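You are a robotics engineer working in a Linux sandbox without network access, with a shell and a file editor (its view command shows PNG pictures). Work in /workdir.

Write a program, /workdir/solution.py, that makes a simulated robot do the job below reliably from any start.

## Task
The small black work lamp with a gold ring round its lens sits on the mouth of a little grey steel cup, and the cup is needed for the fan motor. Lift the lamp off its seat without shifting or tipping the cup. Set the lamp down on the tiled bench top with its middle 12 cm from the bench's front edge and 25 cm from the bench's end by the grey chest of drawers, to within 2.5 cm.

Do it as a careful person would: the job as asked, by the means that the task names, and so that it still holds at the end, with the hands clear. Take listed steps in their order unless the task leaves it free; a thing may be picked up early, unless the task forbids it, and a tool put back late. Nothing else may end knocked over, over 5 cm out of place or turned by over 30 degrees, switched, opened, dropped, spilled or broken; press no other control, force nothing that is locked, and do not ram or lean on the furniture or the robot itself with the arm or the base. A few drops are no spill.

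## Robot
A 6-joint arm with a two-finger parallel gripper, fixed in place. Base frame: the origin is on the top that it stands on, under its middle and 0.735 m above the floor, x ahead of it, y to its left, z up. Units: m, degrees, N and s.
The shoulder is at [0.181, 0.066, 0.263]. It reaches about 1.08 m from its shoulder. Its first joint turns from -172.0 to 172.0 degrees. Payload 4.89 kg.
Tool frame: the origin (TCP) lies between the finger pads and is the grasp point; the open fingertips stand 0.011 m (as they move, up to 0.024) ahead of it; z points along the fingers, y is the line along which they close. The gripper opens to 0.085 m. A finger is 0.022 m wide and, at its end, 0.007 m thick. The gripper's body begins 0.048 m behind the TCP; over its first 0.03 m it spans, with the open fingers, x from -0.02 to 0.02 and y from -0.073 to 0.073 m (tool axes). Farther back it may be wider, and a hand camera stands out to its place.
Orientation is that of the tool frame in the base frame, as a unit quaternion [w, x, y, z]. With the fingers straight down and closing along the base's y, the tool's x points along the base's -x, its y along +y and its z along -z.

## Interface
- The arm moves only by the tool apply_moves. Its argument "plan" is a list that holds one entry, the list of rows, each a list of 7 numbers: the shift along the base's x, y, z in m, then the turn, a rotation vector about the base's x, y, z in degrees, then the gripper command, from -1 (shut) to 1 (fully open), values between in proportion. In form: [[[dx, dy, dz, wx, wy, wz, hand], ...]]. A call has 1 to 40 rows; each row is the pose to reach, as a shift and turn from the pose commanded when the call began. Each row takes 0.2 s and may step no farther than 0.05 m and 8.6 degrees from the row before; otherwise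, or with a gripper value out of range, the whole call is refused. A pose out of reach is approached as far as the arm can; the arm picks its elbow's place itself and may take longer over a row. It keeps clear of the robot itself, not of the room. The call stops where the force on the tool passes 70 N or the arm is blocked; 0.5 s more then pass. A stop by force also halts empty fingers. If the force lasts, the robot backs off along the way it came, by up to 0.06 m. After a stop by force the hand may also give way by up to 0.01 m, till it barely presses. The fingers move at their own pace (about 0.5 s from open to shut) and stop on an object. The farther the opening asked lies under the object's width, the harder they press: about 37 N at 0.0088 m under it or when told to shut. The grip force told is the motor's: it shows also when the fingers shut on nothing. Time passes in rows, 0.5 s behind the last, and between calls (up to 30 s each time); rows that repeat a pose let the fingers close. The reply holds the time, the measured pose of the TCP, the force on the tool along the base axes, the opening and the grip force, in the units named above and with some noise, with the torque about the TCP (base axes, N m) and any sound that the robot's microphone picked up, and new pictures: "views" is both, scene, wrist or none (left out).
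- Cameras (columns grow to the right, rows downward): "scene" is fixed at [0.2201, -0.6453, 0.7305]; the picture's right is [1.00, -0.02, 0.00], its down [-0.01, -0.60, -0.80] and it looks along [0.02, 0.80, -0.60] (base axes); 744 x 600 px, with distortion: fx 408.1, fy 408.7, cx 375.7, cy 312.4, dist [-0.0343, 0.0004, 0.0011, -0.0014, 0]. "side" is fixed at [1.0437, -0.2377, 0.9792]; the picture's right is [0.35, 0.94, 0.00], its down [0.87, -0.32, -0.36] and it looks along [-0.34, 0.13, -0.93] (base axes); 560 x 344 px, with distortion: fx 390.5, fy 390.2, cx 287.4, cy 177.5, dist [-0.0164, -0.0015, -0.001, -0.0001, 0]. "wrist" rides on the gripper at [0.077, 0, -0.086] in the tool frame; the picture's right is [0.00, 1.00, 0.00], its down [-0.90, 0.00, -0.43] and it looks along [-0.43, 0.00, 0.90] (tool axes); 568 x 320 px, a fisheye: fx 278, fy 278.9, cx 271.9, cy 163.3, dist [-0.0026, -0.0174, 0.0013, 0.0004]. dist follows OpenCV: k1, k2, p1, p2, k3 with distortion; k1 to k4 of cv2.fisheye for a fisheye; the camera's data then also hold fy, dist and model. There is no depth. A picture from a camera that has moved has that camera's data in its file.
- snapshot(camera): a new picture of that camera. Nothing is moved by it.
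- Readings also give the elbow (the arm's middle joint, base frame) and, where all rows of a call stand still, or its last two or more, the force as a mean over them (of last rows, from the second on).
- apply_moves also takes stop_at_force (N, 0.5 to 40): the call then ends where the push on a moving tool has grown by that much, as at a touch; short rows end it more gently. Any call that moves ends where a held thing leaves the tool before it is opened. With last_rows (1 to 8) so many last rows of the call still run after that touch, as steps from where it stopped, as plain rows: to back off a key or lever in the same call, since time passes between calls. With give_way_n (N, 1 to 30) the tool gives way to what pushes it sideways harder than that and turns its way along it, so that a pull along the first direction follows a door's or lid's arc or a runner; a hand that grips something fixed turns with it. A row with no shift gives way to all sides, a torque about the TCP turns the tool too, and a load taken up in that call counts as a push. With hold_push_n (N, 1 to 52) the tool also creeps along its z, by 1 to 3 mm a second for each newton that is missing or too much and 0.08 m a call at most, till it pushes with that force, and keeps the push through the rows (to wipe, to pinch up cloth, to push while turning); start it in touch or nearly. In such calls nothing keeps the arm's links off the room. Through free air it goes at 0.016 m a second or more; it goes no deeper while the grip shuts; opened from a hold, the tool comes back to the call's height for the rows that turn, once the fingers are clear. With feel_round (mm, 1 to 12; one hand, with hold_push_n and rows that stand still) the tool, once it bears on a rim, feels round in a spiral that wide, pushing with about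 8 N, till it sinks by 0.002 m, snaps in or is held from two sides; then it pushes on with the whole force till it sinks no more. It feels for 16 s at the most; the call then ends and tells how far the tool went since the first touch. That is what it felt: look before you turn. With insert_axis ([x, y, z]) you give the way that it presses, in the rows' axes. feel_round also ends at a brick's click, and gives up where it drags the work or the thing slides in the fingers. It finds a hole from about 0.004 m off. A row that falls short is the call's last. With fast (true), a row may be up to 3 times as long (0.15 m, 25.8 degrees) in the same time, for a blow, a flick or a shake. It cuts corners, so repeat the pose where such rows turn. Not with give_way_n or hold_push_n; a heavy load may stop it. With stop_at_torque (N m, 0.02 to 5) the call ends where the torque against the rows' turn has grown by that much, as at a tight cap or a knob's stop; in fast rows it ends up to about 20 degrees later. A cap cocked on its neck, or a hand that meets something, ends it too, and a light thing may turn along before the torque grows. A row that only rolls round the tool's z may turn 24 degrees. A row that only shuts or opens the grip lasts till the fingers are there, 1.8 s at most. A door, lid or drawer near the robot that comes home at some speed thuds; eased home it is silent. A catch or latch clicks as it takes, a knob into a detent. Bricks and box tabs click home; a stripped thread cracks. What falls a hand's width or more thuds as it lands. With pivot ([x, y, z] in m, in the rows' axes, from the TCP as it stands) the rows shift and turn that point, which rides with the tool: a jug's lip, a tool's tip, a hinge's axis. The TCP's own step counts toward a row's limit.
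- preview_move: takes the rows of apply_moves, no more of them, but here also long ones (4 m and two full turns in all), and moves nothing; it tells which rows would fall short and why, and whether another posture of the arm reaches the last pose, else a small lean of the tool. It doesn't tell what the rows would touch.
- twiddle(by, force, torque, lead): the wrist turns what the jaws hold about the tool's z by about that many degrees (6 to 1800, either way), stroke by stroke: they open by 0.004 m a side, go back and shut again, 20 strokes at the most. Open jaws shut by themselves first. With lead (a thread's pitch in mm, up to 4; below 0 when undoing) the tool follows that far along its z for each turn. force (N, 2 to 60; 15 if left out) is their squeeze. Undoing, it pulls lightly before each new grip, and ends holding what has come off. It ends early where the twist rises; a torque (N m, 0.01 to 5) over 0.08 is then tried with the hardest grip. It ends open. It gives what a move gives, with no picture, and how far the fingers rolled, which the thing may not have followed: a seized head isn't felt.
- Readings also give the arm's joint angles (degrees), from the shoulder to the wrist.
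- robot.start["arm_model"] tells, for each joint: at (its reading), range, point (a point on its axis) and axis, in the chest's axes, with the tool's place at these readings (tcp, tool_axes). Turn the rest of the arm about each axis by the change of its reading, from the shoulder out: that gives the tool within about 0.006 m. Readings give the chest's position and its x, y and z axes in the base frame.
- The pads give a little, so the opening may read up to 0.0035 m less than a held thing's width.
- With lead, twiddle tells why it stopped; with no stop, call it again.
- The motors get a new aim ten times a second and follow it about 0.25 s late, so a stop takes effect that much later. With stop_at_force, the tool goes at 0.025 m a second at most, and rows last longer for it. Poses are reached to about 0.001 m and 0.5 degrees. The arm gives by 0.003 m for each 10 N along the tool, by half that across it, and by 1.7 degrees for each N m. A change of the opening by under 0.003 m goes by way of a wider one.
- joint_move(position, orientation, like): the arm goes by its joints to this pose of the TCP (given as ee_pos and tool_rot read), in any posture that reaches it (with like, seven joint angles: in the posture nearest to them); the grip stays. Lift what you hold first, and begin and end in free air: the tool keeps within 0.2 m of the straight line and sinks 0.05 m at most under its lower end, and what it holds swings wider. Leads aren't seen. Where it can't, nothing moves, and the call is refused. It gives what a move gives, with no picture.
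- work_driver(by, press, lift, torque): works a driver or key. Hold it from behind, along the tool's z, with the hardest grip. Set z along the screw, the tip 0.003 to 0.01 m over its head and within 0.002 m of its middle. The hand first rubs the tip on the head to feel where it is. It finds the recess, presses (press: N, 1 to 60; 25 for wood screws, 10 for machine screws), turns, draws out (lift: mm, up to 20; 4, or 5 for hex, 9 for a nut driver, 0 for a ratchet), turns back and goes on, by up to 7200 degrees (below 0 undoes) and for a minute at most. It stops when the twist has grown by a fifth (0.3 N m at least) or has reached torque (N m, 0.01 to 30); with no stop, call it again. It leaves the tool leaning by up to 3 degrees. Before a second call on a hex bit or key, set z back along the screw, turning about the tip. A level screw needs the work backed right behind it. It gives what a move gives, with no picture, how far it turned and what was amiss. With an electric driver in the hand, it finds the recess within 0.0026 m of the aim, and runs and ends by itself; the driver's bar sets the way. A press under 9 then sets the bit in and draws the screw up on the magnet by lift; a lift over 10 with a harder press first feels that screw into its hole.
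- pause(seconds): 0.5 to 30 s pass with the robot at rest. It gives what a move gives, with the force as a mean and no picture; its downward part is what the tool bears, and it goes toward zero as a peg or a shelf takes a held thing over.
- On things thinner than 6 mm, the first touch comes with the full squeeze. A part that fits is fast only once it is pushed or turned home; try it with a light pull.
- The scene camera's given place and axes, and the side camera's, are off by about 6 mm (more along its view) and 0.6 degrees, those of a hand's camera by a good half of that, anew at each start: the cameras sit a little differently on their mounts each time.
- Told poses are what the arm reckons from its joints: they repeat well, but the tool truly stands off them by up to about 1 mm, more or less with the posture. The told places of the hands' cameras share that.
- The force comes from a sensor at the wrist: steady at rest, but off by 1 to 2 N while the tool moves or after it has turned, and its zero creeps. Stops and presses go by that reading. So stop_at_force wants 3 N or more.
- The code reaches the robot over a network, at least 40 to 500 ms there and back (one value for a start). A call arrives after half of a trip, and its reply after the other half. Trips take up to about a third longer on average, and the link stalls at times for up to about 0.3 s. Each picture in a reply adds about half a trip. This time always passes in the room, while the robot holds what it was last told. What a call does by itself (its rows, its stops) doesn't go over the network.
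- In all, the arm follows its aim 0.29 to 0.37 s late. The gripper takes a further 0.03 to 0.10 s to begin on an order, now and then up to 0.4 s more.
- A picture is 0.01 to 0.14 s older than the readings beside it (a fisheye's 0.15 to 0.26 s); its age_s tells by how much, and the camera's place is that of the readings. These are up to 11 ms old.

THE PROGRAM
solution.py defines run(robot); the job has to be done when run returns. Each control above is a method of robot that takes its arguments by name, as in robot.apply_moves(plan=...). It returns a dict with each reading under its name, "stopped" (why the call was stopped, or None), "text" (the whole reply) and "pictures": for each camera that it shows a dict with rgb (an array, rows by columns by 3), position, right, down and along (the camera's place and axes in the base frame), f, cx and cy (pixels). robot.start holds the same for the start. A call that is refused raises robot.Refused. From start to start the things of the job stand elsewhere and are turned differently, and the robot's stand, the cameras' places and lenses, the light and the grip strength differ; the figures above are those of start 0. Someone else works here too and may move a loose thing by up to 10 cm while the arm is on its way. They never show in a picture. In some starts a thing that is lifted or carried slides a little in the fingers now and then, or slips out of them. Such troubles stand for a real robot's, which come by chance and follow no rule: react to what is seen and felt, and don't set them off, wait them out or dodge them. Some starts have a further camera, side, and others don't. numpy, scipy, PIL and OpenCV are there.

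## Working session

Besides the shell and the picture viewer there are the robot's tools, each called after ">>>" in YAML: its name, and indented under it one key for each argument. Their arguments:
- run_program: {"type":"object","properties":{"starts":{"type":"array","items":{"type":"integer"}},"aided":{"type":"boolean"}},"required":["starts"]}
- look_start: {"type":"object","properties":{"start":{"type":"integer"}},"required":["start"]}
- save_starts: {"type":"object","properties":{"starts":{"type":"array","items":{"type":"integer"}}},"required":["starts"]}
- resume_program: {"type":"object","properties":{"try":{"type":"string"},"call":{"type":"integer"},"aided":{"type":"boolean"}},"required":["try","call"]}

Start 0 reads:
clock: 0.0
ee_pos: [0.3955, -0.3376, 0.2455]
tool_rot: [0.0, 0.0, 1.0, 0.0]
force: [0.0, 0.0, 0.0]
moment: [0.0, 0.0, 0.0]
gripper_width: 0.0851
grip_force: 0.1
joint angles: [-61.5, 2.6, 0.0, 118.0, 120.7, 90.0, -61.5]
elbow: [0.0749, -0.0141, 0.6879]
chest position: [-0.0001, -0.0, 0.263]
chest axes: [[1.0, 0.0, 0.0], [0.0, 1.0, 0.0], [0.0, 0.0, 1.0]]
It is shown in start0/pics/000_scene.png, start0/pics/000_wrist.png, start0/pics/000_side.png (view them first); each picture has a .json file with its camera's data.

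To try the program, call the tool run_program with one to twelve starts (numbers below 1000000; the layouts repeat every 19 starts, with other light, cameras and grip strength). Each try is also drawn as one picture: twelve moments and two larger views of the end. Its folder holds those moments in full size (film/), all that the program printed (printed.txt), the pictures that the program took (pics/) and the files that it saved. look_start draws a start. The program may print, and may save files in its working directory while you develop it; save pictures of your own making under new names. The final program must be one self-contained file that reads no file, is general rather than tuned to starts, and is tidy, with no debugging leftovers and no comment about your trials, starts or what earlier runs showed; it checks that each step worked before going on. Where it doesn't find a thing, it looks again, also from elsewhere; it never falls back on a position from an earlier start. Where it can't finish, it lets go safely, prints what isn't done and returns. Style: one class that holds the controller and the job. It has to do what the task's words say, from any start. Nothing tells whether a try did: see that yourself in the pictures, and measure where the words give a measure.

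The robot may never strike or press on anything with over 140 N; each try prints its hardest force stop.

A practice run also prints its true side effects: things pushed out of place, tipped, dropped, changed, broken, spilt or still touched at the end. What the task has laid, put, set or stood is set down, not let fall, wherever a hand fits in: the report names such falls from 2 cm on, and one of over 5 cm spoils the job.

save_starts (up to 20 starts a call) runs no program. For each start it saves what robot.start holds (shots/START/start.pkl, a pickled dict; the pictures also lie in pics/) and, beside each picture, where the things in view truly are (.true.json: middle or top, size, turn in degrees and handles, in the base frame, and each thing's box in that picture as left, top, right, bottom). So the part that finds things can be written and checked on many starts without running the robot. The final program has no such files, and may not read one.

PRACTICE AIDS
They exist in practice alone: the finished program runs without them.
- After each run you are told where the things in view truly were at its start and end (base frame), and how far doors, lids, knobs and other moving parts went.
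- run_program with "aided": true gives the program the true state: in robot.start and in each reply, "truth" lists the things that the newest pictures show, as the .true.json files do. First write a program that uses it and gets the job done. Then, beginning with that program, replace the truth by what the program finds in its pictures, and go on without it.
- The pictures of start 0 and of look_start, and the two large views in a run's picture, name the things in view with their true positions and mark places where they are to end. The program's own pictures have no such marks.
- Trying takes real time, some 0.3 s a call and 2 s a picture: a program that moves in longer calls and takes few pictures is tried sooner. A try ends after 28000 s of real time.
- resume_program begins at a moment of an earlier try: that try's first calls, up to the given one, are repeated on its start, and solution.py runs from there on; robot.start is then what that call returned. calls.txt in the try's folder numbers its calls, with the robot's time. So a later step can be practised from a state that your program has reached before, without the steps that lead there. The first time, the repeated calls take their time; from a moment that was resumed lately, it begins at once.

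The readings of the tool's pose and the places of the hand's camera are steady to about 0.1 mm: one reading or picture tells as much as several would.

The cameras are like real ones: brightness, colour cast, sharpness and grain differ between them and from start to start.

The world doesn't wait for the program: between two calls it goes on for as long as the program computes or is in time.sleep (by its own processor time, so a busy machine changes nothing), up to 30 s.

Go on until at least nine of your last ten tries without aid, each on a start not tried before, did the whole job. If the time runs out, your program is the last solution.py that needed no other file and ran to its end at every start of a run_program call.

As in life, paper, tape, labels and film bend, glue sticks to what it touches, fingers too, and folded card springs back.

```bash
cd /workdir; ls -laR . | head -50; cat start0/pics/*.json
```

```text
.:
total 16
drwxr-xr-x  4 agent agent 4096 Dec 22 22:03 .
drwxr-xr-x 22 root  root  4096 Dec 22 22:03 ..
drwxr-xr-x  2 agent agent 4096 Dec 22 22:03 pics
drwxr-xr-x  3 agent agent 4096 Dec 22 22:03 start0

./pics:
total 8
drwxr-xr-x 2 agent agent 4096 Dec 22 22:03 .
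drwxr-xr-x 4 agent agent 4096 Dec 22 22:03 ..

./start0:
total 12
drwxr-xr-x 3 agent agent 4096 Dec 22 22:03 .
drwxr-xr-x 4 agent agent 4096 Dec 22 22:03 ..
drwxr-xr-x 2 agent agent 4096 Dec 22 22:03 pics

./start0/pics:
total 1340
drwxr-xr-x 2 agent agent   4096 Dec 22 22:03 .
drwxr-xr-x 3 agent agent   4096 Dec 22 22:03 ..
-rw-r--r-- 1 agent agent    277 Jan  1  1970 000_scene.json
-rw-r--r-- 1 agent agent 626995 Jan  1  1970 000_scene.png
-rw-r--r-- 1 agent agent    278 Jan  1  1970 000_side.json
-rw-r--r-- 1 agent agent 384419 Jan  1  1970 000_side.png
-rw-r--r-- 1 agent agent    273 Jan  1  1970 000_wrist.json
-rw-r--r-- 1 agent agent 332772 Jan  1  1970 000_wrist.png
{"position": [0.2201, -0.6453, 0.7305], "right": [0.9997, -0.0244, 0.0], "down": [-0.0147, -0.603, -0.7976], "along": [0.0195, 0.7974, -0.6031], "f": 408.1, "cx": 375.7, "cy": 312.4, "fy": 408.7, "dist": [-0.0343, 0.0004, 0.0011, -0.0014, 0], "model": "radial", "age_s": 0.031}{"position": [1.0437, -0.2377, 0.9792], "right": [0.3459, 0.9383, 0.0], "down": [0.8746, -0.3224, -0.3621], "along": [-0.3397, 0.1252, -0.9322], "f": 390.5, "cx": 287.4, "cy": 177.5, "fy": 390.2, "dist": [-0.0164, -0.0015, -0.001, -0.0001, 0], "model": "radial", "age_s": 0.028}{"position": [0.3187, -0.3381, 0.3325], "right": [-0.0004, 1.0, 0.0004], "down": [0.9024, 0.0002, 0.4308], "along": [0.4308, 0.0005, -0.9024], "f": 278.0, "cx": 271.9, "cy": 163.3, "fy": 278.9, "dist": [-0.0026, -0.0174, 0.0013, 0.0004], "model": "fisheye", "age_s": 0.194}
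```

View /workdir/start0/pics/000_scene.png

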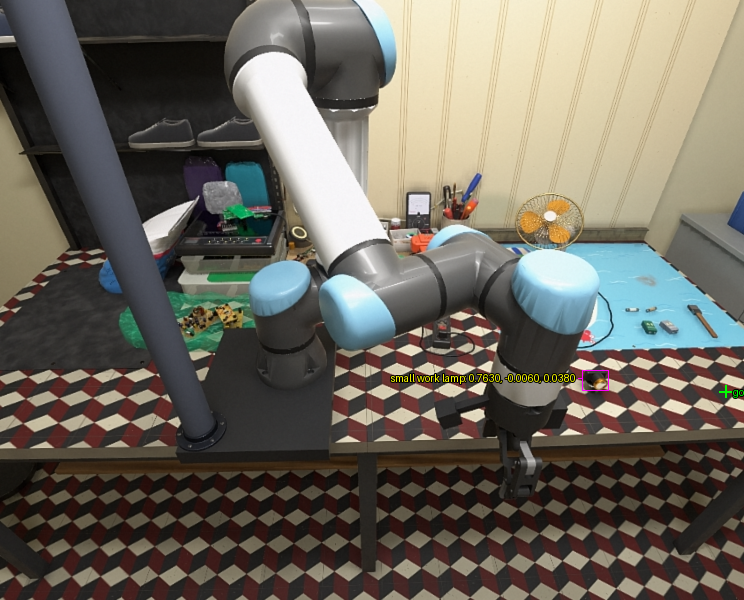

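View /workdir/start0/pics/000_wrist.png

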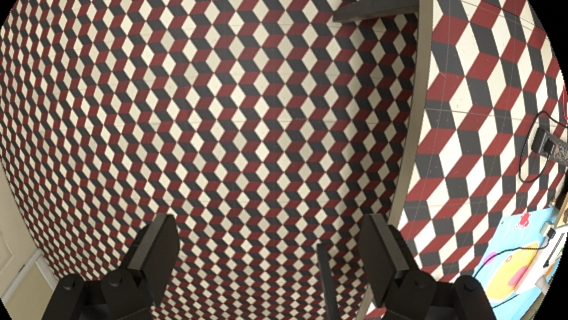

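View /workdir/start0/pics/000_side.png

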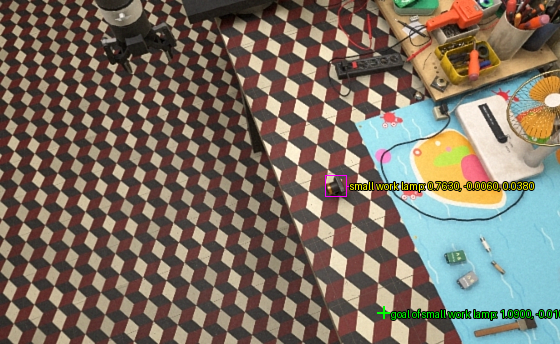

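>>> save_starts:
  starts: [0,1,2,3,4,5,6,7,8,9,10,11,12,13,14,15,16,17,18]

```text
shots/0: start.pkl, pics/000_scene.true.json, pics/000_wrist.true.json, pics/000_side.true.json
shots/1: start.pkl, pics/000_scene.true.json, pics/000_wrist.true.json, pics/000_side.true.json
shots/2: start.pkl, pics/000_scene.true.json, pics/000_wrist.true.json, pics/000_side.true.json
shots/3: start.pkl, pics/000_scene.true.json, pics/000_wrist.true.json, pics/000_side.true.json
shots/4: start.pkl, pics/000_scene.true.json, pics/000_wrist.true.json, pics/000_side.true.json
shots/5: start.pkl, pics/000_scene.true.json, pics/000_wrist.true.json, pics/000_side.true.json
shots/6: start.pkl, pics/000_scene.true.json, pics/000_wrist.true.json, pics/000_side.true.json
shots/7: start.pkl, pics/000_scene.true.json, pics/000_wrist.true.json, pics/000_side.true.json
shots/8: start.pkl, pics/000_scene.true.json, pics/000_wrist.true.json, pics/000_side.true.json
shots/9: start.pkl, pics/000_scene.true.json, pics/000_wrist.true.json, pics/000_side.true.json
shots/10: start.pkl, pics/000_scene.true.json, pics/000_wrist.true.json, pics/000_side.true.json
shots/11: start.pkl, pics/000_scene.true.json, pics/000_wrist.true.json, pics/000_side.true.json
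shots/12: start.pkl, pics/000_scene.true.json, pics/000_wrist.true.json, pics/000_side.true.json
shots/13: start.pkl, pics/000_scene.true.json, pics/000_wrist.true.json, pics/000_side.true.json
shots/14: start.pkl, pics/000_scene.true.json, pics/000_wrist.true.json, pics/000_side.true.json
shots/15: start.pkl, pics/000_scene.true.json, pics/000_wrist.true.json, pics/000_side.true.json
shots/16: start.pkl, pics/000_scene.true.json, pics/000_wrist.true.json, pics/000_side.true.json
shots/17: start.pkl, pics/000_scene.true.json, pics/000_wrist.true.json, pics/000_side.true.json
shots/18: start.pkl, pics/000_scene.true.json, pics/000_wrist.true.json, pics/000_side.true.json
```

```bash
cd /workdir; ls shots/0 shots/0/pics; for f in shots/0/pics/*.true.json; do echo $f; cat $f; echo; done; python3 -c "
import pickle
d=pickle.load(open('shots/0/start.pkl','rb'))
for k,v in d.items():
    if k!='pictures': print(k,':',v)
for k,v in d['pictures'].items():
    print(k,{a:(b if a!='rgb' else b.shape) for a,b in v.items()})
"; nproc; python3 -c "import cv2,scipy,numpy;print(cv2.__version__,scipy.__version__,numpy.__version__)"; pip list 2>/dev/null
```

```text
shots/0:
pics
start.pkl

shots/0/pics:
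000_scene.json
000_scene.png
000_scene.true.json
000_side.json
000_side.png
000_side.true.json
000_wrist.json
000_wrist.png
000_wrist.true.json
shots/0/pics/000_scene.true.json
{"time_s": 0.0, "things": [{"name": "small work lamp", "centre": [0.763, -0.006, 0.038], "size": [0.05, 0.041, 0.031], "yaw": 0.0, "tilt": 1, "foot_top_z": [0.022, 0.053], "box": [582, 370, 608, 390]}, {"name": "tiled bench top", "top": [0.35, 0.0, 0.0], "size": [1.7, 0.23], "yaw": 0.0}]}
shots/0/pics/000_side.true.json
{"time_s": 0.0, "things": [{"name": "small work lamp", "centre": [0.763, -0.006, 0.038], "size": [0.05, 0.041, 0.031], "yaw": 0.0, "tilt": 1, "foot_top_z": [0.022, 0.053], "box": [325, 175, 346, 196]}, {"name": "tiled bench top", "top": [0.35, 0.0, 0.0], "size": [1.7, 0.23], "yaw": 0.0}]}
shots/0/pics/000_wrist.true.json
{"time_s": 0.0, "things": [{"name": "small work lamp", "centre": [0.763, -0.006, 0.038], "size": [0.05, 0.041, 0.031], "yaw": 0.0, "tilt": 1, "foot_top_z": [0.022, 0.053]}, {"name": "tiled bench top", "top": [0.35, 0.0, 0.0], "size": [1.7, 0.23], "yaw": 0.0}]}
stopped : None
text : clock: 0.0
ee_pos: [0.3955, -0.3376, 0.2455]
tool_rot: [0.0, 0.0, 1.0, 0.0]
force: [0.0, 0.0, 0.0]
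moment: [0.0, 0.0, 0.0]
gripper_width: 0.0851
grip_force: 0.1
joint angles: [-61.5, 2.6, 0.0, 118.0, 120.7, 90.0, -61.5]
elbow: [0.0749, -0.0141, 0.6879]
chest position: [-0.0001, -0.0, 0.263]
chest axes: [[1.0, 0.0, 0.0], [0.0, 1.0, 0.0], [0.0, 0.0, 1.0]]
clock : 0.0
ee_pos : [0.3955, -0.3376, 0.2455]
tool_rot : [0.0, 0.0, 1.0, 0.0]
force : [0.0, 0.0, 0.0]
moment : [0.0, 0.0, 0.0]
gripper_width : 0.0851
grip_force : 0.1
joint angles : [-61.5, 2.6, 0.0, 118.0, 120.7, 90.0, -61.5]
elbow : [0.0749, -0.0141, 0.6879]
chest position : [-0.0001, -0.0, 0.263]
chest axes : [[1.0, 0.0, 0.0], [0.0, 1.0, 0.0], [0.0, 0.0, 1.0]]
arm_model : {'at': [-61.5, 2.64, 0.0, 118.02, 120.67, 90.03, -61.5], 'range': [[-170.0, 170.0], [-95.0, 112.0], [0.0, 0.0], [2.0, 164.0], [-66.0, 273.0], [-170.0, 170.0], [-175.0, 175.0]], 'point': [[0.06, 0.0, 0.0], [0.1813, 0.0658, 0.0], [0.1813, 0.0658, 0.0], [0.0755, -0.0139, 0.4246], [0.2364, -0.3102, 0.2247], [0.348, -0.2496, 0.2247], [0.3957, -0.3375, 0.1247]], 'axis': [[0.0, 0.0, 1.0], [0.8788, 0.4772, 0.0], [0.0, 0.0, 0.0], [0.8788, 0.4772, 0.0], [-0.8788, -0.4772, 0.0], [-0.4772, 0.8788, -0.0002], [-0.0003, -0.0004, -1.0]], 'slides': [False, False, False, False, False, False, False], 'tcp': [0.3956, -0.3376, -0.0174], 'tool_axes': [[-1.0, -0.0001, 0.0003], [-0.0001, 1.0, -0.0004], [-0.0003, -0.0004, -1.0]]}
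scene {'position': array([ 0.2201, -0.6453,  0.7305]), 'right': array([ 0.9997, -0.0244,  0.    ]), 'down': array([-0.0147, -0.603 , -0.7976]), 'along': array([ 0.0195,  0.7974, -0.6031]), 'f': 408.1, 'cx': 375.7, 'cy': 312.4, 'fy': 408.7, 'dist': array([-0.0343,  0.0004,  0.0011, -0.0014,  0.    ]), 'model': 'radial', 'age_s': 0.031, 'rgb': (600, 744, 3)}
wrist {'position': array([ 0.3187, -0.3381,  0.3325]), 'right': array([-4.e-04,  1.e+00,  4.e-04]), 'down': array([9.024e-01, 2.000e-04, 4.308e-01]), 'along': array([ 4.308e-01,  5.000e-04, -9.024e-01]), 'f': 278.0, 'cx': 271.9, 'cy': 163.3, 'fy': 278.9, 'dist': array([-0.0026, -0.0174,  0.0013,  0.0004]), 'model': 'fisheye', 'age_s': 0.194, 'rgb': (320, 568, 3)}
side {'position': array([ 1.0437, -0.2377,  0.9792]), 'right': array([0.3459, 0.9383, 0.    ]), 'down': array([ 0.8746, -0.3224, -0.3621]), 'along': array([-0.3397,  0.1252, -0.9322]), 'f': 390.5, 'cx': 287.4, 'cy': 177.5, 'fy': 390.2, 'dist': array([-0.0164, -0.0015, -0.001 , -0.0001,  0.    ]), 'model': 'radial', 'age_s': 0.028, 'rgb': (344, 560, 3)}
2
4.12.0 1.16.1 2.3.5
```

```bash
cd /workdir; python3 -c "
import pickle,json
for s in range(19):
    d=pickle.load(open(f'shots/{s}/start.pkl','rb'))
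    print(s,d['ee_pos'],d['tool_rot'],[ (k,v['position'],v['along'],v['rgb'].shape,v['f']) for k,v in d['pictures'].items()])
    for c in ['scene','side']:
        print('    ',c,open(f'shots/{s}/pics/000_{c}.true.json').read().replace('\n','').replace('  ','')[:700])
"
```

```text
0 [0.3955, -0.3376, 0.2455] [0.0, 0.0, 1.0, 0.0] [('scene', array([ 0.2201, -0.6453,  0.7305]), array([ 0.0195,  0.7974, -0.6031]), (600, 744, 3), 408.1), ('wrist', array([ 0.3187, -0.3381,  0.3325]), array([ 4.308e-01,  5.000e-04, -9.024e-01]), (320, 568, 3), 278.0), ('side', array([ 1.0437, -0.2377,  0.9792]), array([-0.3397,  0.1252, -0.9322]), (344, 560, 3), 390.5)]
     scene {"time_s": 0.0, "things": [{"name": "small work lamp", "centre": [0.763, -0.006, 0.038], "size": [0.05, 0.041, 0.031], "yaw": 0.0, "tilt": 1, "foot_top_z": [0.022, 0.053], "box": [582, 370, 608, 390]}, {"name": "tiled bench top", "top": [0.35, 0.0, 0.0], "size": [1.7, 0.23], "yaw": 0.0}]}
     side {"time_s": 0.0, "things": [{"name": "small work lamp", "centre": [0.763, -0.006, 0.038], "size": [0.05, 0.041, 0.031], "yaw": 0.0, "tilt": 1, "foot_top_z": [0.022, 0.053], "box": [325, 175, 346, 196]}, {"name": "tiled bench top", "top": [0.35, 0.0, 0.0], "size": [1.7, 0.23], "yaw": 0.0}]}
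1 [0.5009, -0.361, 0.2627] [-0.001, 0.0, 1.0, 0.001] [('scene', array([0.0504, 0.4962, 0.7296]), array([ 0.0695, -0.6486, -0.758 ]), (600, 744, 3), 368.8), ('wrist', array([ 0.4246, -0.3601,  0.3496]), array([ 4.293e-01, -6.000e-04, -9.032e-01]), (320, 568, 3), 278.0), ('side', array([ 0.7963, -0.1143,  0.9966]), array([ 0.0122, -0.078 , -0.9969]), (344, 560, 3), 459.8)]
     scene {"time_s": 0.0, "things": [{"name": "small work lamp", "centre": [0.976, -0.006, 0.038], "size": [0.05, 0.041, 0.031], "yaw": 0.0, "tilt": 1, "foot_top_z": [0.022, 0.053], "box": [22, 295, 51, 315]}, {"name": "tiled bench top", "top": [0.35, 0.0, 0.0], "size": [1.7, 0.23], "yaw": 0.0}]}
     side {"time_s": 0.0, "things": [{"name": "small work lamp", "centre": [0.976, -0.006, 0.038], "size": [0.05, 0.041, 0.031], "yaw": 0.0, "tilt": 1, "foot_top_z": [0.022, 0.053], "box": [180, 244, 206, 268]}, {"name": "tiled bench top", "top": [0.35, 0.0, 0.0], "size": [1.7, 0.23], "yaw": 0.0}]}
2 [0.3905, 0.197, 0.3121] [0.0, 0.0, 1.0, 0.0] [('scene', array([ 0.2196, -0.6446,  0.5717]), array([-0.0626,  0.9157, -0.397 ]), (600, 744, 3), 338.9), ('wrist', array([0.3145, 0.1968, 0.3993]), array([ 4.299e-01,  5.000e-04, -9.028e-01]), (320, 568, 3), 278.0), ('side', array([0.7484, 0.0174, 0.997 ]), array([-0.0365,  0.106 , -0.9937]), (344, 560, 3), 459.8)]
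     scene {"time_s": 0.0, "things": [{"name": "small work lamp", "centre": [0.754, -0.006, 0.038], "size": [0.05, 0.041, 0.031], "yaw": 0.0, "tilt": 1, "foot_top_z": [0.022, 0.053], "box": [615, 414, 644, 437]}, {"name": "tiled bench top", "top": [0.3, 0.0, 0.0], "size": [1.7, 0.23], "yaw": 0.0}, {"name": "soldering gun plug", "centre": [0.374, 0.168, 0.039], "size": [0.024, 0.016, 0.022], "yaw": -9.0, "tilt": 0, "foot_top_z": [0.028, 0.05], "box": [449, 372, 462, 381]}, {"name": "power strip switch", "centre": [0.38, 0.2, 0.03], "moves": "turns", "axis": [0.16, 0.99, 0.0], "pivot": [0.379, 0.2, 0.028], "now": 12.0, "shut_open": [-12.0, 12.0]}, {"name": "soldering gun cord", "centre": [0.371, 0.229, 0
     side {"time_s": 0.0, "things": [{"name": "small work lamp", "centre": [0.754, -0.006, 0.038], "size": [0.05, 0.041, 0.031], "yaw": 0.0, "tilt": 1, "foot_top_z": [0.022, 0.053], "box": [277, 224, 301, 249]}, {"name": "tiled bench top", "top": [0.3, 0.0, 0.0], "size": [1.7, 0.23], "yaw": 0.0}, {"name": "soldering gun plug", "centre": [0.374, 0.168, 0.039], "size": [0.024, 0.016, 0.022], "yaw": -9.0, "tilt": 0, "foot_top_z": [0.028, 0.05], "box": [138, 95, 155, 107]}, {"name": "power strip switch", "centre": [0.38, 0.2, 0.03], "moves": "turns", "axis": [0.16, 0.99, 0.0], "pivot": [0.379, 0.2, 0.028], "now": 12.0, "shut_open": [-12.0, 12.0], "box": [149, 86, 159, 94]}, {"name": "soldering gun cord", 
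3 [0.4798, 0.1351, 0.3378] [0.0, 0.0, 1.0, 0.0] [('scene', array([ 0.2201, -0.496 ,  0.7298]), array([ 0.0248,  0.6853, -0.7279]), (600, 744, 3), 378.8), ('wrist', array([0.4027, 0.1361, 0.4252]), array([ 4.299e-01, -5.000e-04, -9.029e-01]), (320, 568, 3), 278.0), ('side', array([ 0.8637, -0.1544,  0.9604]), array([-0.1416,  0.2783, -0.95  ]), (344, 560, 3), 454.0)]
     scene {"time_s": 0.0, "things": [{"name": "small work lamp", "centre": [0.689, -0.006, 0.038], "size": [0.05, 0.041, 0.031], "yaw": 0.0, "tilt": 1, "foot_top_z": [0.022, 0.053], "box": [551, 345, 577, 367]}, {"name": "tiled bench top", "top": [0.35, 0.0, 0.0], "size": [1.7, 0.23], "yaw": 0.0}, {"name": "soldering gun plug", "centre": [0.424, 0.168, 0.039], "size": [0.024, 0.016, 0.022], "yaw": -9.0, "tilt": 0, "foot_top_z": [0.028, 0.05], "box": [436, 299, 450, 308]}, {"name": "power strip switch", "centre": [0.43, 0.2, 0.03], "moves": "turns", "axis": [0.16, 0.99, 0.0], "pivot": [0.429, 0.2, 0.028], "now": 12.0, "shut_open": [-12.0, 12.0], "box": [437, 294, 445, 299]}, {"name": "soldering gun cor
     side {"time_s": 0.0, "things": [{"name": "small work lamp", "centre": [0.689, -0.006, 0.038], "size": [0.05, 0.041, 0.031], "yaw": 0.0, "tilt": 1, "foot_top_z": [0.022, 0.053], "box": [235, 204, 261, 230]}, {"name": "tiled bench top", "top": [0.35, 0.0, 0.0], "size": [1.7, 0.23], "yaw": 0.0}, {"name": "soldering gun plug", "centre": [0.424, 0.168, 0.039], "size": [0.024, 0.016, 0.022], "yaw": -9.0, "tilt": 0, "foot_top_z": [0.028, 0.05], "box": [174, 93, 188, 105]}, {"name": "power strip switch", "centre": [0.43, 0.2, 0.03], "moves": "turns", "axis": [0.16, 0.99, 0.0], "pivot": [0.429, 0.2, 0.028], "now": 12.0, "shut_open": [-12.0, 12.0], "box": [186, 87, 195, 96]}, {"name": "soldering gun cord",
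4 [0.5891, 0.0432, 0.2559] [0.0, 0.0, 1.0, 0.001] [('scene', array([0.22  , 0.496 , 0.7297]), array([ 0.0055, -0.6795, -0.7336]), (600, 744, 3), 386.4), ('wrist', array([0.513 , 0.0439, 0.3431]), array([ 0.4284,  0.0018, -0.9036]), (320, 568, 3), 278.0), ('side', array([0.8918, 0.1923, 0.8877]), array([-0.0699, -0.3053, -0.9497]), (344, 560, 3), 459.8)]
     scene {"time_s": 0.0, "things": [{"name": "small work lamp", "centre": [0.87, -0.058, 0.038], "size": [0.05, 0.041, 0.031], "yaw": 0.0, "tilt": 1, "foot_top_z": [0.022, 0.053], "box": [76, 333, 104, 354]}, {"name": "tiled bench top", "top": [0.35, 0.0, 0.0], "size": [1.7, 0.23], "yaw": 0.0}, {"name": "soldering gun plug", "centre": [0.424, 0.168, 0.039], "size": [0.024, 0.016, 0.022], "yaw": -9.0, "tilt": 0, "foot_top_z": [0.028, 0.05], "box": [251, 433, 271, 446]}, {"name": "power strip switch", "centre": [0.43, 0.2, 0.03], "moves": "turns", "axis": [0.16, 0.99, 0.0], "pivot": [0.429, 0.2, 0.028], "now": 12.0, "shut_open": [-12.0, 12.0], "box": [253, 454, 263, 461]}, {"name": "soldering gun cord"
     side {"time_s": 0.0, "things": [{"name": "small work lamp", "centre": [0.87, -0.058, 0.038], "size": [0.05, 0.041, 0.031], "yaw": 0.0, "tilt": 1, "foot_top_z": [0.022, 0.053], "box": [256, 181, 282, 208]}, {"name": "tiled bench top", "top": [0.35, 0.0, 0.0], "size": [1.7, 0.23], "yaw": 0.0}, {"name": "soldering gun plug", "centre": [0.424, 0.168, 0.039], "size": [0.024, 0.016, 0.022], "yaw": -9.0, "tilt": 0, "foot_top_z": [0.028, 0.05], "box": [517, 251, 538, 262]}, {"name": "power strip switch", "centre": [0.43, 0.2, 0.03], "moves": "turns", "axis": [0.16, 0.99, 0.0], "pivot": [0.429, 0.2, 0.028], "now": 12.0, "shut_open": [-12.0, 12.0], "box": [525, 271, 536, 278]}, {"name": "soldering gun cord
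5 [0.3839, 0.2789, 0.3063] [-0.001, 0.0, 1.0, 0.0] [('scene', array([ 0.0505, -0.6453,  0.5705]), array([ 0.0712,  0.7984, -0.5979]), (600, 744, 3), 363.5), ('wrist', array([0.308 , 0.2792, 0.3931]), array([ 4.297e-01,  9.000e-04, -9.030e-01]), (320, 568, 3), 278.0), ('side', array([0.8586, 0.4155, 0.9776]), array([-0.1805, -0.4184, -0.8902]), (344, 560, 3), 426.7)]
     scene {"time_s": 0.0, "things": [{"name": "small work lamp", "centre": [0.814, -0.006, 0.038], "size": [0.05, 0.041, 0.031], "yaw": 0.0, "tilt": 1, "foot_top_z": [0.022, 0.053], "box": [648, 308, 676, 327]}, {"name": "tiled bench top", "top": [0.35, 0.0, 0.0], "size": [1.7, 0.23], "yaw": 0.0}, {"name": "black analogue probe", "centre": [0.371, 0.403, 0.049], "size": [0.114, 0.008, 0.008], "yaw": -148.0, "tilt": 0, "foot_top_z": [0.045, 0.053], "box": [438, 237, 464, 247]}, {"name": "power strip switch", "centre": [0.43, 0.2, 0.03], "moves": "turns", "axis": [0.16, 0.99, 0.0], "pivot": [0.429, 0.2, 0.028], "now": 12.0, "shut_open": [-12.0, 12.0]}, {"name": "soldering gun cord", "centre": [0.421, 0.
     side {"time_s": 0.0, "things": [{"name": "small work lamp", "centre": [0.814, -0.006, 0.038], "size": [0.05, 0.041, 0.031], "yaw": 0.0, "tilt": 1, "foot_top_z": [0.022, 0.053], "box": [226, 195, 248, 218]}, {"name": "tiled bench top", "top": [0.35, 0.0, 0.0], "size": [1.7, 0.23], "yaw": 0.0}, {"name": "black analogue probe", "centre": [0.371, 0.403, 0.049], "size": [0.114, 0.008, 0.008], "yaw": -148.0, "tilt": 0, "foot_top_z": [0.045, 0.053], "box": [480, 266, 503, 310]}, {"name": "power strip switch", "centre": [0.43, 0.2, 0.03], "moves": "turns", "axis": [0.16, 0.99, 0.0], "pivot": [0.429, 0.2, 0.028], "now": 12.0, "shut_open": [-12.0, 12.0], "box": [413, 216, 422, 223]}, {"name": "soldering gu
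6 [0.5978, -0.2157, 0.24] [0.0, 0.0, 1.0, 0.0] [('scene', array([ 0.3995, -0.6449,  0.7311]), array([-0.0888,  0.8572, -0.5073]), (600, 744, 3), 359.7), ('wrist', array([ 0.5215, -0.2157,  0.3271]), array([ 4.319e-01, -2.000e-04, -9.019e-01]), (320, 568, 3), 278.0), ('side', array([ 0.9977, -0.0498,  0.9131]), array([-0.2251,  0.0227, -0.9741]), (344, 560, 3), 351.5)]
     scene {"time_s": 0.0, "things": [{"name": "small work lamp", "centre": [0.977, -0.006, 0.038], "size": [0.05, 0.041, 0.031], "yaw": 0.0, "tilt": 1, "foot_top_z": [0.022, 0.053], "box": [622, 429, 649, 451]}, {"name": "tiled bench top", "top": [0.35, 0.0, 0.0], "size": [1.7, 0.23], "yaw": 0.0}]}
     side {"time_s": 0.0, "things": [{"name": "small work lamp", "centre": [0.977, -0.006, 0.038], "size": [0.05, 0.041, 0.031], "yaw": 0.0, "tilt": 1, "foot_top_z": [0.022, 0.053], "box": [297, 237, 316, 258]}, {"name": "tiled bench top", "top": [0.35, 0.0, 0.0], "size": [1.7, 0.23], "yaw": 0.0}]}
7 [0.3921, 0.2058, 0.2664] [-0.001, 0.001, 1.0, 0.0] [('scene', array([ 0.0503, -0.6451,  0.5708]), array([ 0.0546,  0.8306, -0.5542]), (600, 744, 3), 349.5), ('wrist', array([0.3161, 0.2055, 0.3536]), array([ 0.4292,  0.002 , -0.9032]), (320, 568, 3), 278.0), ('side', array([ 0.5124, -0.1336,  0.96  ]), array([ 0.2762,  0.3191, -0.9066]), (344, 560, 3), 459.8)]
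     scene {"time_s": 0.0, "things": [{"name": "small work lamp", "centre": [0.92, -0.006, 0.038], "size": [0.05, 0.041, 0.031], "yaw": 0.0, "tilt": 1, "foot_top_z": [0.022, 0.053], "box": [681, 325, 709, 343]}, {"name": "tiled bench top", "top": [0.35, 0.0, 0.0], "size": [1.7, 0.23], "yaw": 0.0}, {"name": "soldering gun plug", "centre": [0.424, 0.168, 0.039], "size": [0.024, 0.016, 0.022], "yaw": -9.0, "tilt": 0, "foot_top_z": [0.028, 0.05], "box": [486, 299, 499, 307]}, {"name": "power strip switch", "centre": [0.43, 0.2, 0.03], "moves": "turns", "axis": [0.16, 0.99, 0.0], "pivot": [0.429, 0.2, 0.028], "now": 12.0, "shut_open": [-12.0, 12.0]}, {"name": "soldering gun cord", "centre": [0.421, 0.229, 0
     side {"time_s": 0.0, "things": [{"name": "small work lamp", "centre": [0.92, -0.006, 0.038], "size": [0.05, 0.041, 0.031], "yaw": 0.0, "tilt": 1, "foot_top_z": [0.022, 0.053], "box": [375, 189, 402, 216]}, {"name": "tiled bench top", "top": [0.35, 0.0, 0.0], "size": [1.7, 0.23], "yaw": 0.0}, {"name": "soldering gun plug", "centre": [0.424, 0.168, 0.039], "size": [0.024, 0.016, 0.022], "yaw": -9.0, "tilt": 0, "foot_top_z": [0.028, 0.05], "box": [147, 287, 165, 301]}, {"name": "power strip switch", "centre": [0.43, 0.2, 0.03], "moves": "turns", "axis": [0.16, 0.99, 0.0], "pivot": [0.429, 0.2, 0.028], "now": 12.0, "shut_open": [-12.0, 12.0], "box": [144, 277, 154, 286]}, {"name": "soldering gun cord
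8 [0.4408, 0.3308, 0.2756] [0.0, -0.001, 1.0, 0.0] [('scene', array([ 0.2196, -0.6448,  0.5713]), array([-0.0618,  0.8876, -0.4565]), (600, 744, 3), 333.7), ('wrist', array([0.3634, 0.3311, 0.3625]), array([ 4.303e-01,  3.000e-04, -9.027e-01]), (320, 568, 3), 278.0), ('side', array([0.8587, 0.0611, 1.013 ]), array([-0.1287,  0.0249, -0.9914]), (344, 560, 3), 280.2)]
     scene {"time_s": 0.0, "things": [{"name": "small work lamp", "centre": [0.965, -0.006, 0.038], "size": [0.05, 0.041, 0.031], "yaw": 0.0, "tilt": 1, "foot_top_z": [0.022, 0.053], "box": [687, 384, 719, 404]}, {"name": "tiled bench top", "top": [0.35, 0.0, 0.0], "size": [1.7, 0.23], "yaw": 0.0}, {"name": "red analogue probe", "centre": [0.466, 0.381, 0.049], "size": [0.114, 0.008, 0.008], "yaw": -71.0, "tilt": 0, "foot_top_z": [0.045, 0.053], "box": [461, 303, 478, 318]}, {"name": "soldering gun trigger", "centre": [0.397, 0.488, 0.1], "handles": [[0.391, 0.488, 0.1]], "moves": "slides", "axis": [1.0, 0.04, -0.02], "now": -0.0, "shut_open": [0.0, 0.004]}, {"name": "steel wire", "centre": [0.5, 0.397
     side {"time_s": 0.0, "things": [{"name": "small work lamp", "centre": [0.965, -0.006, 0.038], "size": [0.05, 0.041, 0.031], "yaw": 0.0, "tilt": 1, "foot_top_z": [0.022, 0.053], "box": [269, 240, 283, 255]}, {"name": "tiled bench top", "top": [0.35, 0.0, 0.0], "size": [1.7, 0.23], "yaw": 0.0}, {"name": "red analogue probe", "centre": [0.466, 0.381, 0.049], "size": [0.114, 0.008, 0.008], "yaw": -71.0, "tilt": 0, "foot_top_z": [0.045, 0.053], "box": [343, 81, 370, 97]}, {"name": "soldering gun trigger", "centre": [0.397, 0.488, 0.1], "handles": [[0.391, 0.488, 0.1]], "moves": "slides", "axis": [1.0, 0.04, -0.02], "now": -0.0, "shut_open": [0.0, 0.004]}, {"name": "steel wire", "centre": [0.5, 0.397, 
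9 [0.5053, 0.0976, 0.2928] [-0.001, 0.001, 1.0, 0.0] [('scene', array([ 0.2202, -0.6454,  0.7305]), array([ 0.0494,  0.7972, -0.6017]), (600, 744, 3), 423.0), ('wrist', array([0.4283, 0.097 , 0.3802]), array([ 0.4272, -0.0025, -0.9042]), (320, 568, 3), 278.0), ('side', array([0.9383, 0.1379, 0.9415]), array([-0.1807, -0.1473, -0.9725]), (344, 560, 3), 459.8)]
     scene {"time_s": 0.0, "things": [{"name": "small work lamp", "centre": [1.015, -0.006, 0.038], "size": [0.05, 0.041, 0.031], "yaw": 0.0, "tilt": 1, "foot_top_z": [0.022, 0.053], "box": [676, 359, 704, 379]}, {"name": "tiled bench top", "top": [0.35, 0.0, 0.0], "size": [1.7, 0.23], "yaw": 0.0}, {"name": "soldering gun plug", "centre": [0.424, 0.168, 0.039], "size": [0.024, 0.016, 0.022], "yaw": -9.0, "tilt": 0, "foot_top_z": [0.028, 0.05], "box": [428, 327, 442, 337]}, {"name": "power strip switch", "centre": [0.43, 0.2, 0.03], "moves": "turns", "axis": [0.16, 0.99, 0.0], "pivot": [0.429, 0.2, 0.028], "now": 12.0, "shut_open": [-12.0, 12.0]}, {"name": "soldering gun cord", "centre": [0.421, 0.229, 
     side {"time_s": 0.0, "things": [{"name": "small work lamp", "centre": [1.015, -0.006, 0.038], "size": [0.05, 0.041, 0.031], "yaw": 0.0, "tilt": 1, "foot_top_z": [0.022, 0.053], "box": [190, 258, 220, 287]}, {"name": "tiled bench top", "top": [0.35, 0.0, 0.0], "size": [1.7, 0.23], "yaw": 0.0}, {"name": "soldering gun plug", "centre": [0.424, 0.168, 0.039], "size": [0.024, 0.016, 0.022], "yaw": -9.0, "tilt": 0, "foot_top_z": [0.028, 0.05], "box": [445, 95, 459, 109]}, {"name": "power strip switch", "centre": [0.43, 0.2, 0.03], "moves": "turns", "axis": [0.16, 0.99, 0.0], "pivot": [0.429, 0.2, 0.028], "now": 12.0, "shut_open": [-12.0, 12.0], "box": [456, 110, 466, 119]}, {"name": "soldering gun cord
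10 [0.6409, 0.0453, 0.3367] [0.0, 0.0, 1.0, 0.0] [('scene', array([ 0.05  , -0.645 ,  0.5711]), array([-0.0026,  0.8643, -0.5029]), (600, 744, 3), 345.8), ('wrist', array([0.5649, 0.0453, 0.4237]), array([ 4.306e-01, -5.000e-04, -9.025e-01]), (320, 568, 3), 278.0), ('side', array([ 0.7099, -0.0243,  0.8709]), array([ 0.1272,  0.0352, -0.9912]), (344, 560, 3), 415.3)]
     scene {"time_s": 0.0, "things": [{"name": "small work lamp", "centre": [0.843, -0.006, 0.038], "size": [0.05, 0.041, 0.031], "yaw": 0.0, "tilt": 1, "foot_top_z": [0.022, 0.053], "box": [688, 364, 719, 384]}, {"name": "tiled bench top", "top": [0.25, 0.0, 0.0], "size": [1.7, 0.23], "yaw": 0.0}, {"name": "steel motor cap", "centre": [0.843, 0.0, 0.011], "size": [0.04, 0.039, 0.022], "yaw": 0.0, "tilt": 0, "foot_top_z": [0.0, 0.022], "box": [688, 374, 708, 388]}, {"name": "fan cord", "centre": [0.737, 0.273, 0.007], "corners": [[0.828, 0.474, 0.011], [0.575, 0.369, 0.038], [0.638, 0.147, 0.003], [0.858, 0.289, 0.003]], "top_z": 0.042, "box": [538, 293, 637, 351]}]}
     side {"time_s": 0.0, "things": [{"name": "small work lamp", "centre": [0.843, -0.006, 0.038], "size": [0.05, 0.041, 0.031], "yaw": 0.0, "tilt": 1, "foot_top_z": [0.022, 0.053], "box": [283, 151, 308, 177]}, {"name": "tiled bench top", "top": [0.25, 0.0, 0.0], "size": [1.7, 0.23], "yaw": 0.0}, {"name": "steel motor cap", "centre": [0.843, 0.0, 0.011], "size": [0.04, 0.039, 0.022], "yaw": 0.0, "tilt": 0, "foot_top_z": [0.0, 0.022], "box": [283, 157, 301, 176]}, {"name": "fan cord", "centre": [0.737, 0.273, 0.007], "corners": [[0.828, 0.474, 0.011], [0.575, 0.369, 0.038], [0.638, 0.147, 0.003], [0.858, 0.289, 0.003]], "top_z": 0.042, "box": [74, 105, 213, 244]}]}
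11 [0.6111, 0.1554, 0.2611] [-0.001, 0.0, 1.0, 0.0] [('scene', array([ 0.2199, -0.6451,  0.5709]), array([-0.0161,  0.8422, -0.5389]), (600, 744, 3), 343.8), ('wrist', array([0.5351, 0.1555, 0.348 ]), array([ 0.4292,  0.    , -0.9032]), (320, 568, 3), 278.0), ('side', array([ 0.978 , -0.0532,  0.9338]), array([-0.2264,  0.074 , -0.9712]), (344, 560, 3), 335.7)]
     scene {"time_s": 0.0, "things": [{"name": "small work lamp", "centre": [0.762, -0.006, 0.038], "size": [0.05, 0.041, 0.031], "yaw": 0.0, "tilt": 1, "foot_top_z": [0.022, 0.053], "box": [589, 351, 615, 371]}, {"name": "tiled bench top", "top": [0.35, 0.0, 0.0], "size": [1.7, 0.23], "yaw": 0.0}, {"name": "soldering gun plug", "centre": [0.424, 0.168, 0.039], "size": [0.024, 0.016, 0.022], "yaw": -9.0, "tilt": 0, "foot_top_z": [0.028, 0.05], "box": [450, 313, 462, 322]}, {"name": "power strip switch", "centre": [0.43, 0.2, 0.03], "moves": "turns", "axis": [0.16, 0.99, 0.0], "pivot": [0.429, 0.2, 0.028], "now": 12.0, "shut_open": [-12.0, 12.0]}, {"name": "soldering gun cord", "centre": [0.421, 0.229, 
     side {"time_s": 0.0, "things": [{"name": "small work lamp", "centre": [0.762, -0.006, 0.038], "size": [0.05, 0.041, 0.031], "yaw": 0.0, "tilt": 1, "foot_top_z": [0.022, 0.053], "box": [272, 167, 291, 186]}, {"name": "tiled bench top", "top": [0.35, 0.0, 0.0], "size": [1.7, 0.23], "yaw": 0.0}, {"name": "soldering gun plug", "centre": [0.424, 0.168, 0.039], "size": [0.024, 0.016, 0.022], "yaw": -9.0, "tilt": 0, "foot_top_z": [0.028, 0.05]}, {"name": "power strip switch", "centre": [0.43, 0.2, 0.03], "moves": "turns", "axis": [0.16, 0.99, 0.0], "pivot": [0.429, 0.2, 0.028], "now": 12.0, "shut_open": [-12.0, 12.0]}, {"name": "soldering gun cord", "centre": [0.421, 0.229, 0.023], "corners": [[0.422, 0
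12 [0.4707, 0.0808, 0.197] [0.001, 0.001, 1.0, 0.0] [('scene', array([0.0498, 0.497 , 0.7051]), array([-0.0243, -0.5209, -0.8532]), (600, 744, 3), 311.6), ('wrist', array([0.3938, 0.08  , 0.284 ]), array([ 0.4316, -0.0011, -0.9021]), (320, 568, 3), 278.0), ('side', array([0.7703, 0.238 , 0.9228]), array([ 0.0305, -0.2904, -0.9564]), (344, 560, 3), 459.8)]
     scene {"time_s": 0.0, "things": [{"name": "small work lamp", "centre": [1.023, -0.006, 0.038], "size": [0.05, 0.041, 0.031], "yaw": 0.0, "tilt": 1, "foot_top_z": [0.022, 0.053], "box": [-10, 279, 17, 297]}, {"name": "tiled bench top", "top": [0.35, 0.0, 0.0], "size": [1.7, 0.23], "yaw": 0.0}, {"name": "soldering gun plug", "centre": [0.424, 0.168, 0.039], "size": [0.024, 0.016, 0.022], "yaw": -9.0, "tilt": 0, "foot_top_z": [0.028, 0.05], "box": [198, 333, 216, 342]}, {"name": "power strip switch", "centre": [0.43, 0.2, 0.03], "moves": "turns", "axis": [0.16, 0.99, 0.0], "pivot": [0.429, 0.2, 0.028], "now": 12.0, "shut_open": [-12.0, 12.0], "box": [201, 349, 209, 354]}, {"name": "soldering gun cord
     side {"time_s": 0.0, "things": [{"name": "small work lamp", "centre": [1.023, -0.006, 0.038], "size": [0.05, 0.041, 0.031], "yaw": 0.0, "tilt": 1, "foot_top_z": [0.022, 0.053], "box": [159, 165, 186, 189]}, {"name": "tiled bench top", "top": [0.35, 0.0, 0.0], "size": [1.7, 0.23], "yaw": 0.0}, {"name": "soldering gun plug", "centre": [0.424, 0.168, 0.039], "size": [0.024, 0.016, 0.022], "yaw": -9.0, "tilt": 0, "foot_top_z": [0.028, 0.05], "box": [461, 290, 481, 300]}, {"name": "power strip switch", "centre": [0.43, 0.2, 0.03], "moves": "turns", "axis": [0.16, 0.99, 0.0], "pivot": [0.429, 0.2, 0.028], "now": 12.0, "shut_open": [-12.0, 12.0], "box": [462, 308, 474, 316]}, {"name": "soldering gun cor
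13 [0.3646, -0.3504, 0.3054] [0.0, -0.001, 1.0, -0.001] [('scene', array([ 0.2197, -0.6458,  0.5699]), array([-0.0482,  0.705 , -0.7076]), (600, 744, 3), 342.2), ('wrist', array([ 0.2891, -0.3494,  0.3906]), array([ 4.298e-01, -4.000e-04, -9.029e-01]), (320, 568, 3), 278.0), ('side', array([ 0.769 , -0.0856,  1.0535]), array([-0.0361, -0.1159, -0.9926]), (344, 560, 3), 384.2)]
     scene {"time_s": 0.0, "things": [{"name": "small work lamp", "centre": [0.963, -0.006, 0.038], "size": [0.05, 0.041, 0.031], "yaw": 0.0, "tilt": 1, "foot_top_z": [0.022, 0.053], "box": [685, 286, 715, 306]}, {"name": "tiled bench top", "top": [0.35, 0.0, 0.0], "size": [1.7, 0.23], "yaw": 0.0}]}
     side {"time_s": 0.0, "things": [{"name": "small work lamp", "centre": [0.963, -0.006, 0.038], "size": [0.05, 0.041, 0.031], "yaw": 0.0, "tilt": 1, "foot_top_z": [0.022, 0.053], "box": [213, 266, 234, 287]}, {"name": "tiled bench top", "top": [0.35, 0.0, 0.0], "size": [1.7, 0.23], "yaw": 0.0}]}
14 [0.5078, 0.3318, 0.2962] [-0.001, 0.0, 1.0, 0.0] [('scene', array([0.0504, 0.4971, 0.729 ]), array([ 0.0694, -0.4932, -0.8672]), (600, 744, 3), 350.2), ('wrist', array([0.4304, 0.3314, 0.3838]), array([ 4.276e-01, -2.000e-04, -9.040e-01]), (320, 568, 3), 278.0), ('side', array([0.9514, 0.1252, 1.0058]), array([-1.950e-01,  6.000e-04, -9.808e-01]), (344, 560, 3), 292.9)]
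     scene {"time_s": 0.0, "things": [{"name": "small work lamp", "centre": [0.679, -0.006, 0.038], "size": [0.05, 0.041, 0.031], "yaw": 0.0, "tilt": 1, "foot_top_z": [0.022, 0.053], "box": [142, 238, 166, 259]}, {"name": "tiled bench top", "top": [0.35, 0.0, 0.0], "size": [1.7, 0.23], "yaw": 0.0}, {"name": "stout screwdriver", "centre": [0.568, 0.488, 0.099], "size": [0.025, 0.022, 0.15], "yaw": 50.0, "tilt": 86, "foot_top_z": [0.077, 0.121], "box": [43, 421, 96, 489]}, {"name": "steel wire", "centre": [0.5, 0.397, 0.047], "size": [0.049, 0.054, 0.006], "yaw": 0.0, "tilt": 0, "foot_top_z": [0.044, 0.05], "box": [142, 401, 154, 431]}, {"name": "red analogue probe", "centre": [0.466, 0.381, 0.049], "siz
     side {"time_s": 0.0, "things": [{"name": "small work lamp", "centre": [0.679, -0.006, 0.038], "size": [0.05, 0.041, 0.031], "yaw": 0.0, "tilt": 1, "foot_top_z": [0.022, 0.053], "box": [241, 146, 254, 162]}, {"name": "tiled bench top", "top": [0.35, 0.0, 0.0], "size": [1.7, 0.23], "yaw": 0.0}, {"name": "stout screwdriver", "centre": [0.568, 0.488, 0.099], "size": [0.025, 0.022, 0.15], "yaw": 50.0, "tilt": 86, "foot_top_z": [0.077, 0.121], "box": [384, 97, 407, 134]}, {"name": "steel wire", "centre": [0.5, 0.397, 0.047], "size": [0.049, 0.054, 0.006], "yaw": 0.0, "tilt": 0, "foot_top_z": [0.044, 0.05]}, {"name": "red analogue probe", "centre": [0.466, 0.381, 0.049], "size": [0.114, 0.008, 0.008], "
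15 [0.442, 0.0115, 0.2928] [0.0, -0.001, 1.0, 0.0] [('scene', array([ 0.2196, -0.6446,  0.5717]), array([-0.075 ,  0.9142, -0.3984]), (600, 744, 3), 336.8), ('wrist', array([0.3656, 0.0107, 0.3796]), array([ 4.298e-01, -8.000e-04, -9.029e-01]), (320, 568, 3), 278.0), ('side', array([ 0.8718, -0.0385,  0.9523]), array([-0.1615,  0.0577, -0.9852]), (344, 560, 3), 325.7)]
     scene {"time_s": 0.0, "things": [{"name": "small work lamp", "centre": [0.959, -0.006, 0.038], "size": [0.05, 0.041, 0.031], "yaw": 0.0, "tilt": 1, "foot_top_z": [0.022, 0.053], "box": [699, 414, 733, 437]}, {"name": "tiled bench top", "top": [0.3, 0.0, 0.0], "size": [1.7, 0.23], "yaw": 0.0}, {"name": "soldering gun plug", "centre": [0.374, 0.168, 0.039], "size": [0.024, 0.016, 0.022], "yaw": -9.0, "tilt": 0, "foot_top_z": [0.028, 0.05], "box": [449, 368, 462, 378]}, {"name": "power strip switch", "centre": [0.38, 0.2, 0.03], "moves": "turns", "axis": [0.16, 0.99, 0.0], "pivot": [0.379, 0.2, 0.028], "now": 12.0, "shut_open": [-12.0, 12.0]}, {"name": "soldering gun cord", "centre": [0.371, 0.229, 0
     side {"time_s": 0.0, "things": [{"name": "small work lamp", "centre": [0.959, -0.006, 0.038], "size": [0.05, 0.041, 0.031], "yaw": 0.0, "tilt": 1, "foot_top_z": [0.022, 0.053], "box": [301, 250, 319, 269]}, {"name": "tiled bench top", "top": [0.3, 0.0, 0.0], "size": [1.7, 0.23], "yaw": 0.0}, {"name": "soldering gun plug", "centre": [0.374, 0.168, 0.039], "size": [0.024, 0.016, 0.022], "yaw": -9.0, "tilt": 0, "foot_top_z": [0.028, 0.05], "box": [294, 52, 300, 64]}, {"name": "power strip switch", "centre": [0.38, 0.2, 0.03], "moves": "turns", "axis": [0.16, 0.99, 0.0], "pivot": [0.379, 0.2, 0.028], "now": 12.0, "shut_open": [-12.0, 12.0], "box": [305, 54, 309, 61]}, {"name": "soldering gun cord", "
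16 [0.5438, -0.124, 0.2476] [0.0, 0.001, 1.0, 0.0] [('scene', array([ 0.2194, -0.647 ,  0.7291]), array([-0.1143,  0.5255, -0.8431]), (600, 744, 3), 322.5), ('wrist', array([ 0.4672, -0.1247,  0.3347]), array([ 4.295e-01,  7.000e-04, -9.030e-01]), (320, 568, 3), 278.0), ('side', array([0.8066, 0.1911, 0.9011]), array([ 0.0319, -0.3315, -0.9429]), (344, 560, 3), 459.8)]
     scene {"time_s": 0.0, "things": [{"name": "small work lamp", "centre": [0.87, -0.049, 0.038], "size": [0.05, 0.041, 0.031], "yaw": 0.0, "tilt": 1, "foot_top_z": [0.022, 0.053], "box": [646, 304, 672, 323]}, {"name": "tiled bench top", "top": [0.35, 0.0, 0.0], "size": [1.7, 0.23], "yaw": 0.0}, {"name": "soldering gun plug", "centre": [0.424, 0.168, 0.039], "size": [0.024, 0.016, 0.022], "yaw": -9.0, "tilt": 0, "foot_top_z": [0.028, 0.05], "box": [489, 224, 501, 233]}, {"name": "power strip switch", "centre": [0.43, 0.2, 0.03], "moves": "turns", "axis": [0.16, 0.99, 0.0], "pivot": [0.429, 0.2, 0.028], "now": 12.0, "shut_open": [-12.0, 12.0]}, {"name": "steel motor cap", "centre": [0.87, -0.043, 0.01
     side {"time_s": 0.0, "things": [{"name": "small work lamp", "centre": [0.87, -0.049, 0.038], "size": [0.05, 0.041, 0.031], "yaw": 0.0, "tilt": 1, "foot_top_z": [0.022, 0.053], "box": [253, 192, 280, 218]}, {"name": "tiled bench top", "top": [0.35, 0.0, 0.0], "size": [1.7, 0.23], "yaw": 0.0}, {"name": "soldering gun plug", "centre": [0.424, 0.168, 0.039], "size": [0.024, 0.016, 0.022], "yaw": -9.0, "tilt": 0, "foot_top_z": [0.028, 0.05], "box": [491, 340, 512, 352]}, {"name": "power strip switch", "centre": [0.43, 0.2, 0.03], "moves": "turns", "axis": [0.16, 0.99, 0.0], "pivot": [0.429, 0.2, 0.028], "now": 12.0, "shut_open": [-12.0, 12.0]}, {"name": "steel motor cap", "centre": [0.87, -0.043, 0.01
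17 [0.4948, -0.3096, 0.3261] [0.0, 0.0, 1.0, 0.0] [('scene', array([ 0.0497, -0.6454,  0.5705]), array([-0.0359,  0.7977, -0.6019]), (600, 744, 3), 295.7), ('wrist', array([ 0.4172, -0.3095,  0.4133]), array([ 4.309e-01, -9.000e-04, -9.025e-01]), (320, 568, 3), 278.0), ('side', array([ 0.6738, -0.4294,  0.9415]), array([ 0.1112,  0.3655, -0.9242]), (344, 560, 3), 449.6)]
     scene {"time_s": 0.0, "things": [{"name": "small work lamp", "centre": [0.806, -0.006, 0.038], "size": [0.05, 0.041, 0.031], "yaw": 0.0, "tilt": 1, "foot_top_z": [0.022, 0.053], "box": [641, 329, 668, 346]}, {"name": "tiled bench top", "top": [0.35, 0.0, 0.0], "size": [1.7, 0.23], "yaw": 0.0}]}
     side {"time_s": 0.0, "things": [{"name": "small work lamp", "centre": [0.806, -0.006, 0.038], "size": [0.05, 0.041, 0.031], "yaw": 0.0, "tilt": 1, "foot_top_z": [0.022, 0.053], "box": [279, 134, 301, 158]}, {"name": "tiled bench top", "top": [0.35, 0.0, 0.0], "size": [1.7, 0.23], "yaw": 0.0}]}
18 [0.3907, 0.2114, 0.232] [0.001, 0.0, 1.0, 0.0] [('scene', array([ 0.2199, -0.6458,  0.57  ]), array([-0.0252,  0.7199, -0.6937]), (600, 744, 3), 338.0), ('wrist', array([0.3141, 0.2112, 0.319 ]), array([ 0.4314,  0.0013, -0.9022]), (320, 568, 3), 278.0), ('side', array([0.959 , 0.1114, 0.9963]), array([-0.2266, -0.0356, -0.9733]), (344, 560, 3), 332.2)]
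     scene {"time_s": 0.0, "things": [{"name": "small work lamp", "centre": [0.87, 0.066, 0.038], "size": [0.05, 0.041, 0.031], "yaw": 0.0, "tilt": 1, "foot_top_z": [0.022, 0.053], "box": [616, 269, 641, 286]}, {"name": "tiled bench top", "top": [0.35, 0.0, 0.0], "size": [1.7, 0.23], "yaw": 0.0}, {"name": "soldering gun plug", "centre": [0.424, 0.168, 0.039], "size": [0.024, 0.016, 0.022], "yaw": -9.0, "tilt": 0, "foot_top_z": [0.028, 0.05], "box": [452, 245, 466, 255]}, {"name": "power strip switch", "centre": [0.43, 0.2, 0.03], "moves": "turns", "axis": [0.16, 0.99, 0.0], "pivot": [0.429, 0.2, 0.028], "now": 12.0, "shut_open": [-12.0, 12.0]}, {"name": "soldering gun cord", "centre": [0.421, 0.229, 0.
     side {"time_s": 0.0, "things": [{"name": "small work lamp", "centre": [0.87, 0.066, 0.038], "size": [0.05, 0.041, 0.031], "yaw": 0.0, "tilt": 1, "foot_top_z": [0.022, 0.053], "box": [266, 215, 282, 233]}, {"name": "tiled bench top", "top": [0.35, 0.0, 0.0], "size": [1.7, 0.23], "yaw": 0.0}, {"name": "soldering gun plug", "centre": [0.424, 0.168, 0.039], "size": [0.024, 0.016, 0.022], "yaw": -9.0, "tilt": 0, "foot_top_z": [0.028, 0.05], "box": [324, 84, 331, 95]}, {"name": "power strip switch", "centre": [0.43, 0.2, 0.03], "moves": "turns", "axis": [0.16, 0.99, 0.0], "pivot": [0.429, 0.2, 0.028], "now": 12.0, "shut_open": [-12.0, 12.0]}, {"name": "soldering gun cord", "centre": [0.421, 0.229, 0.02
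```

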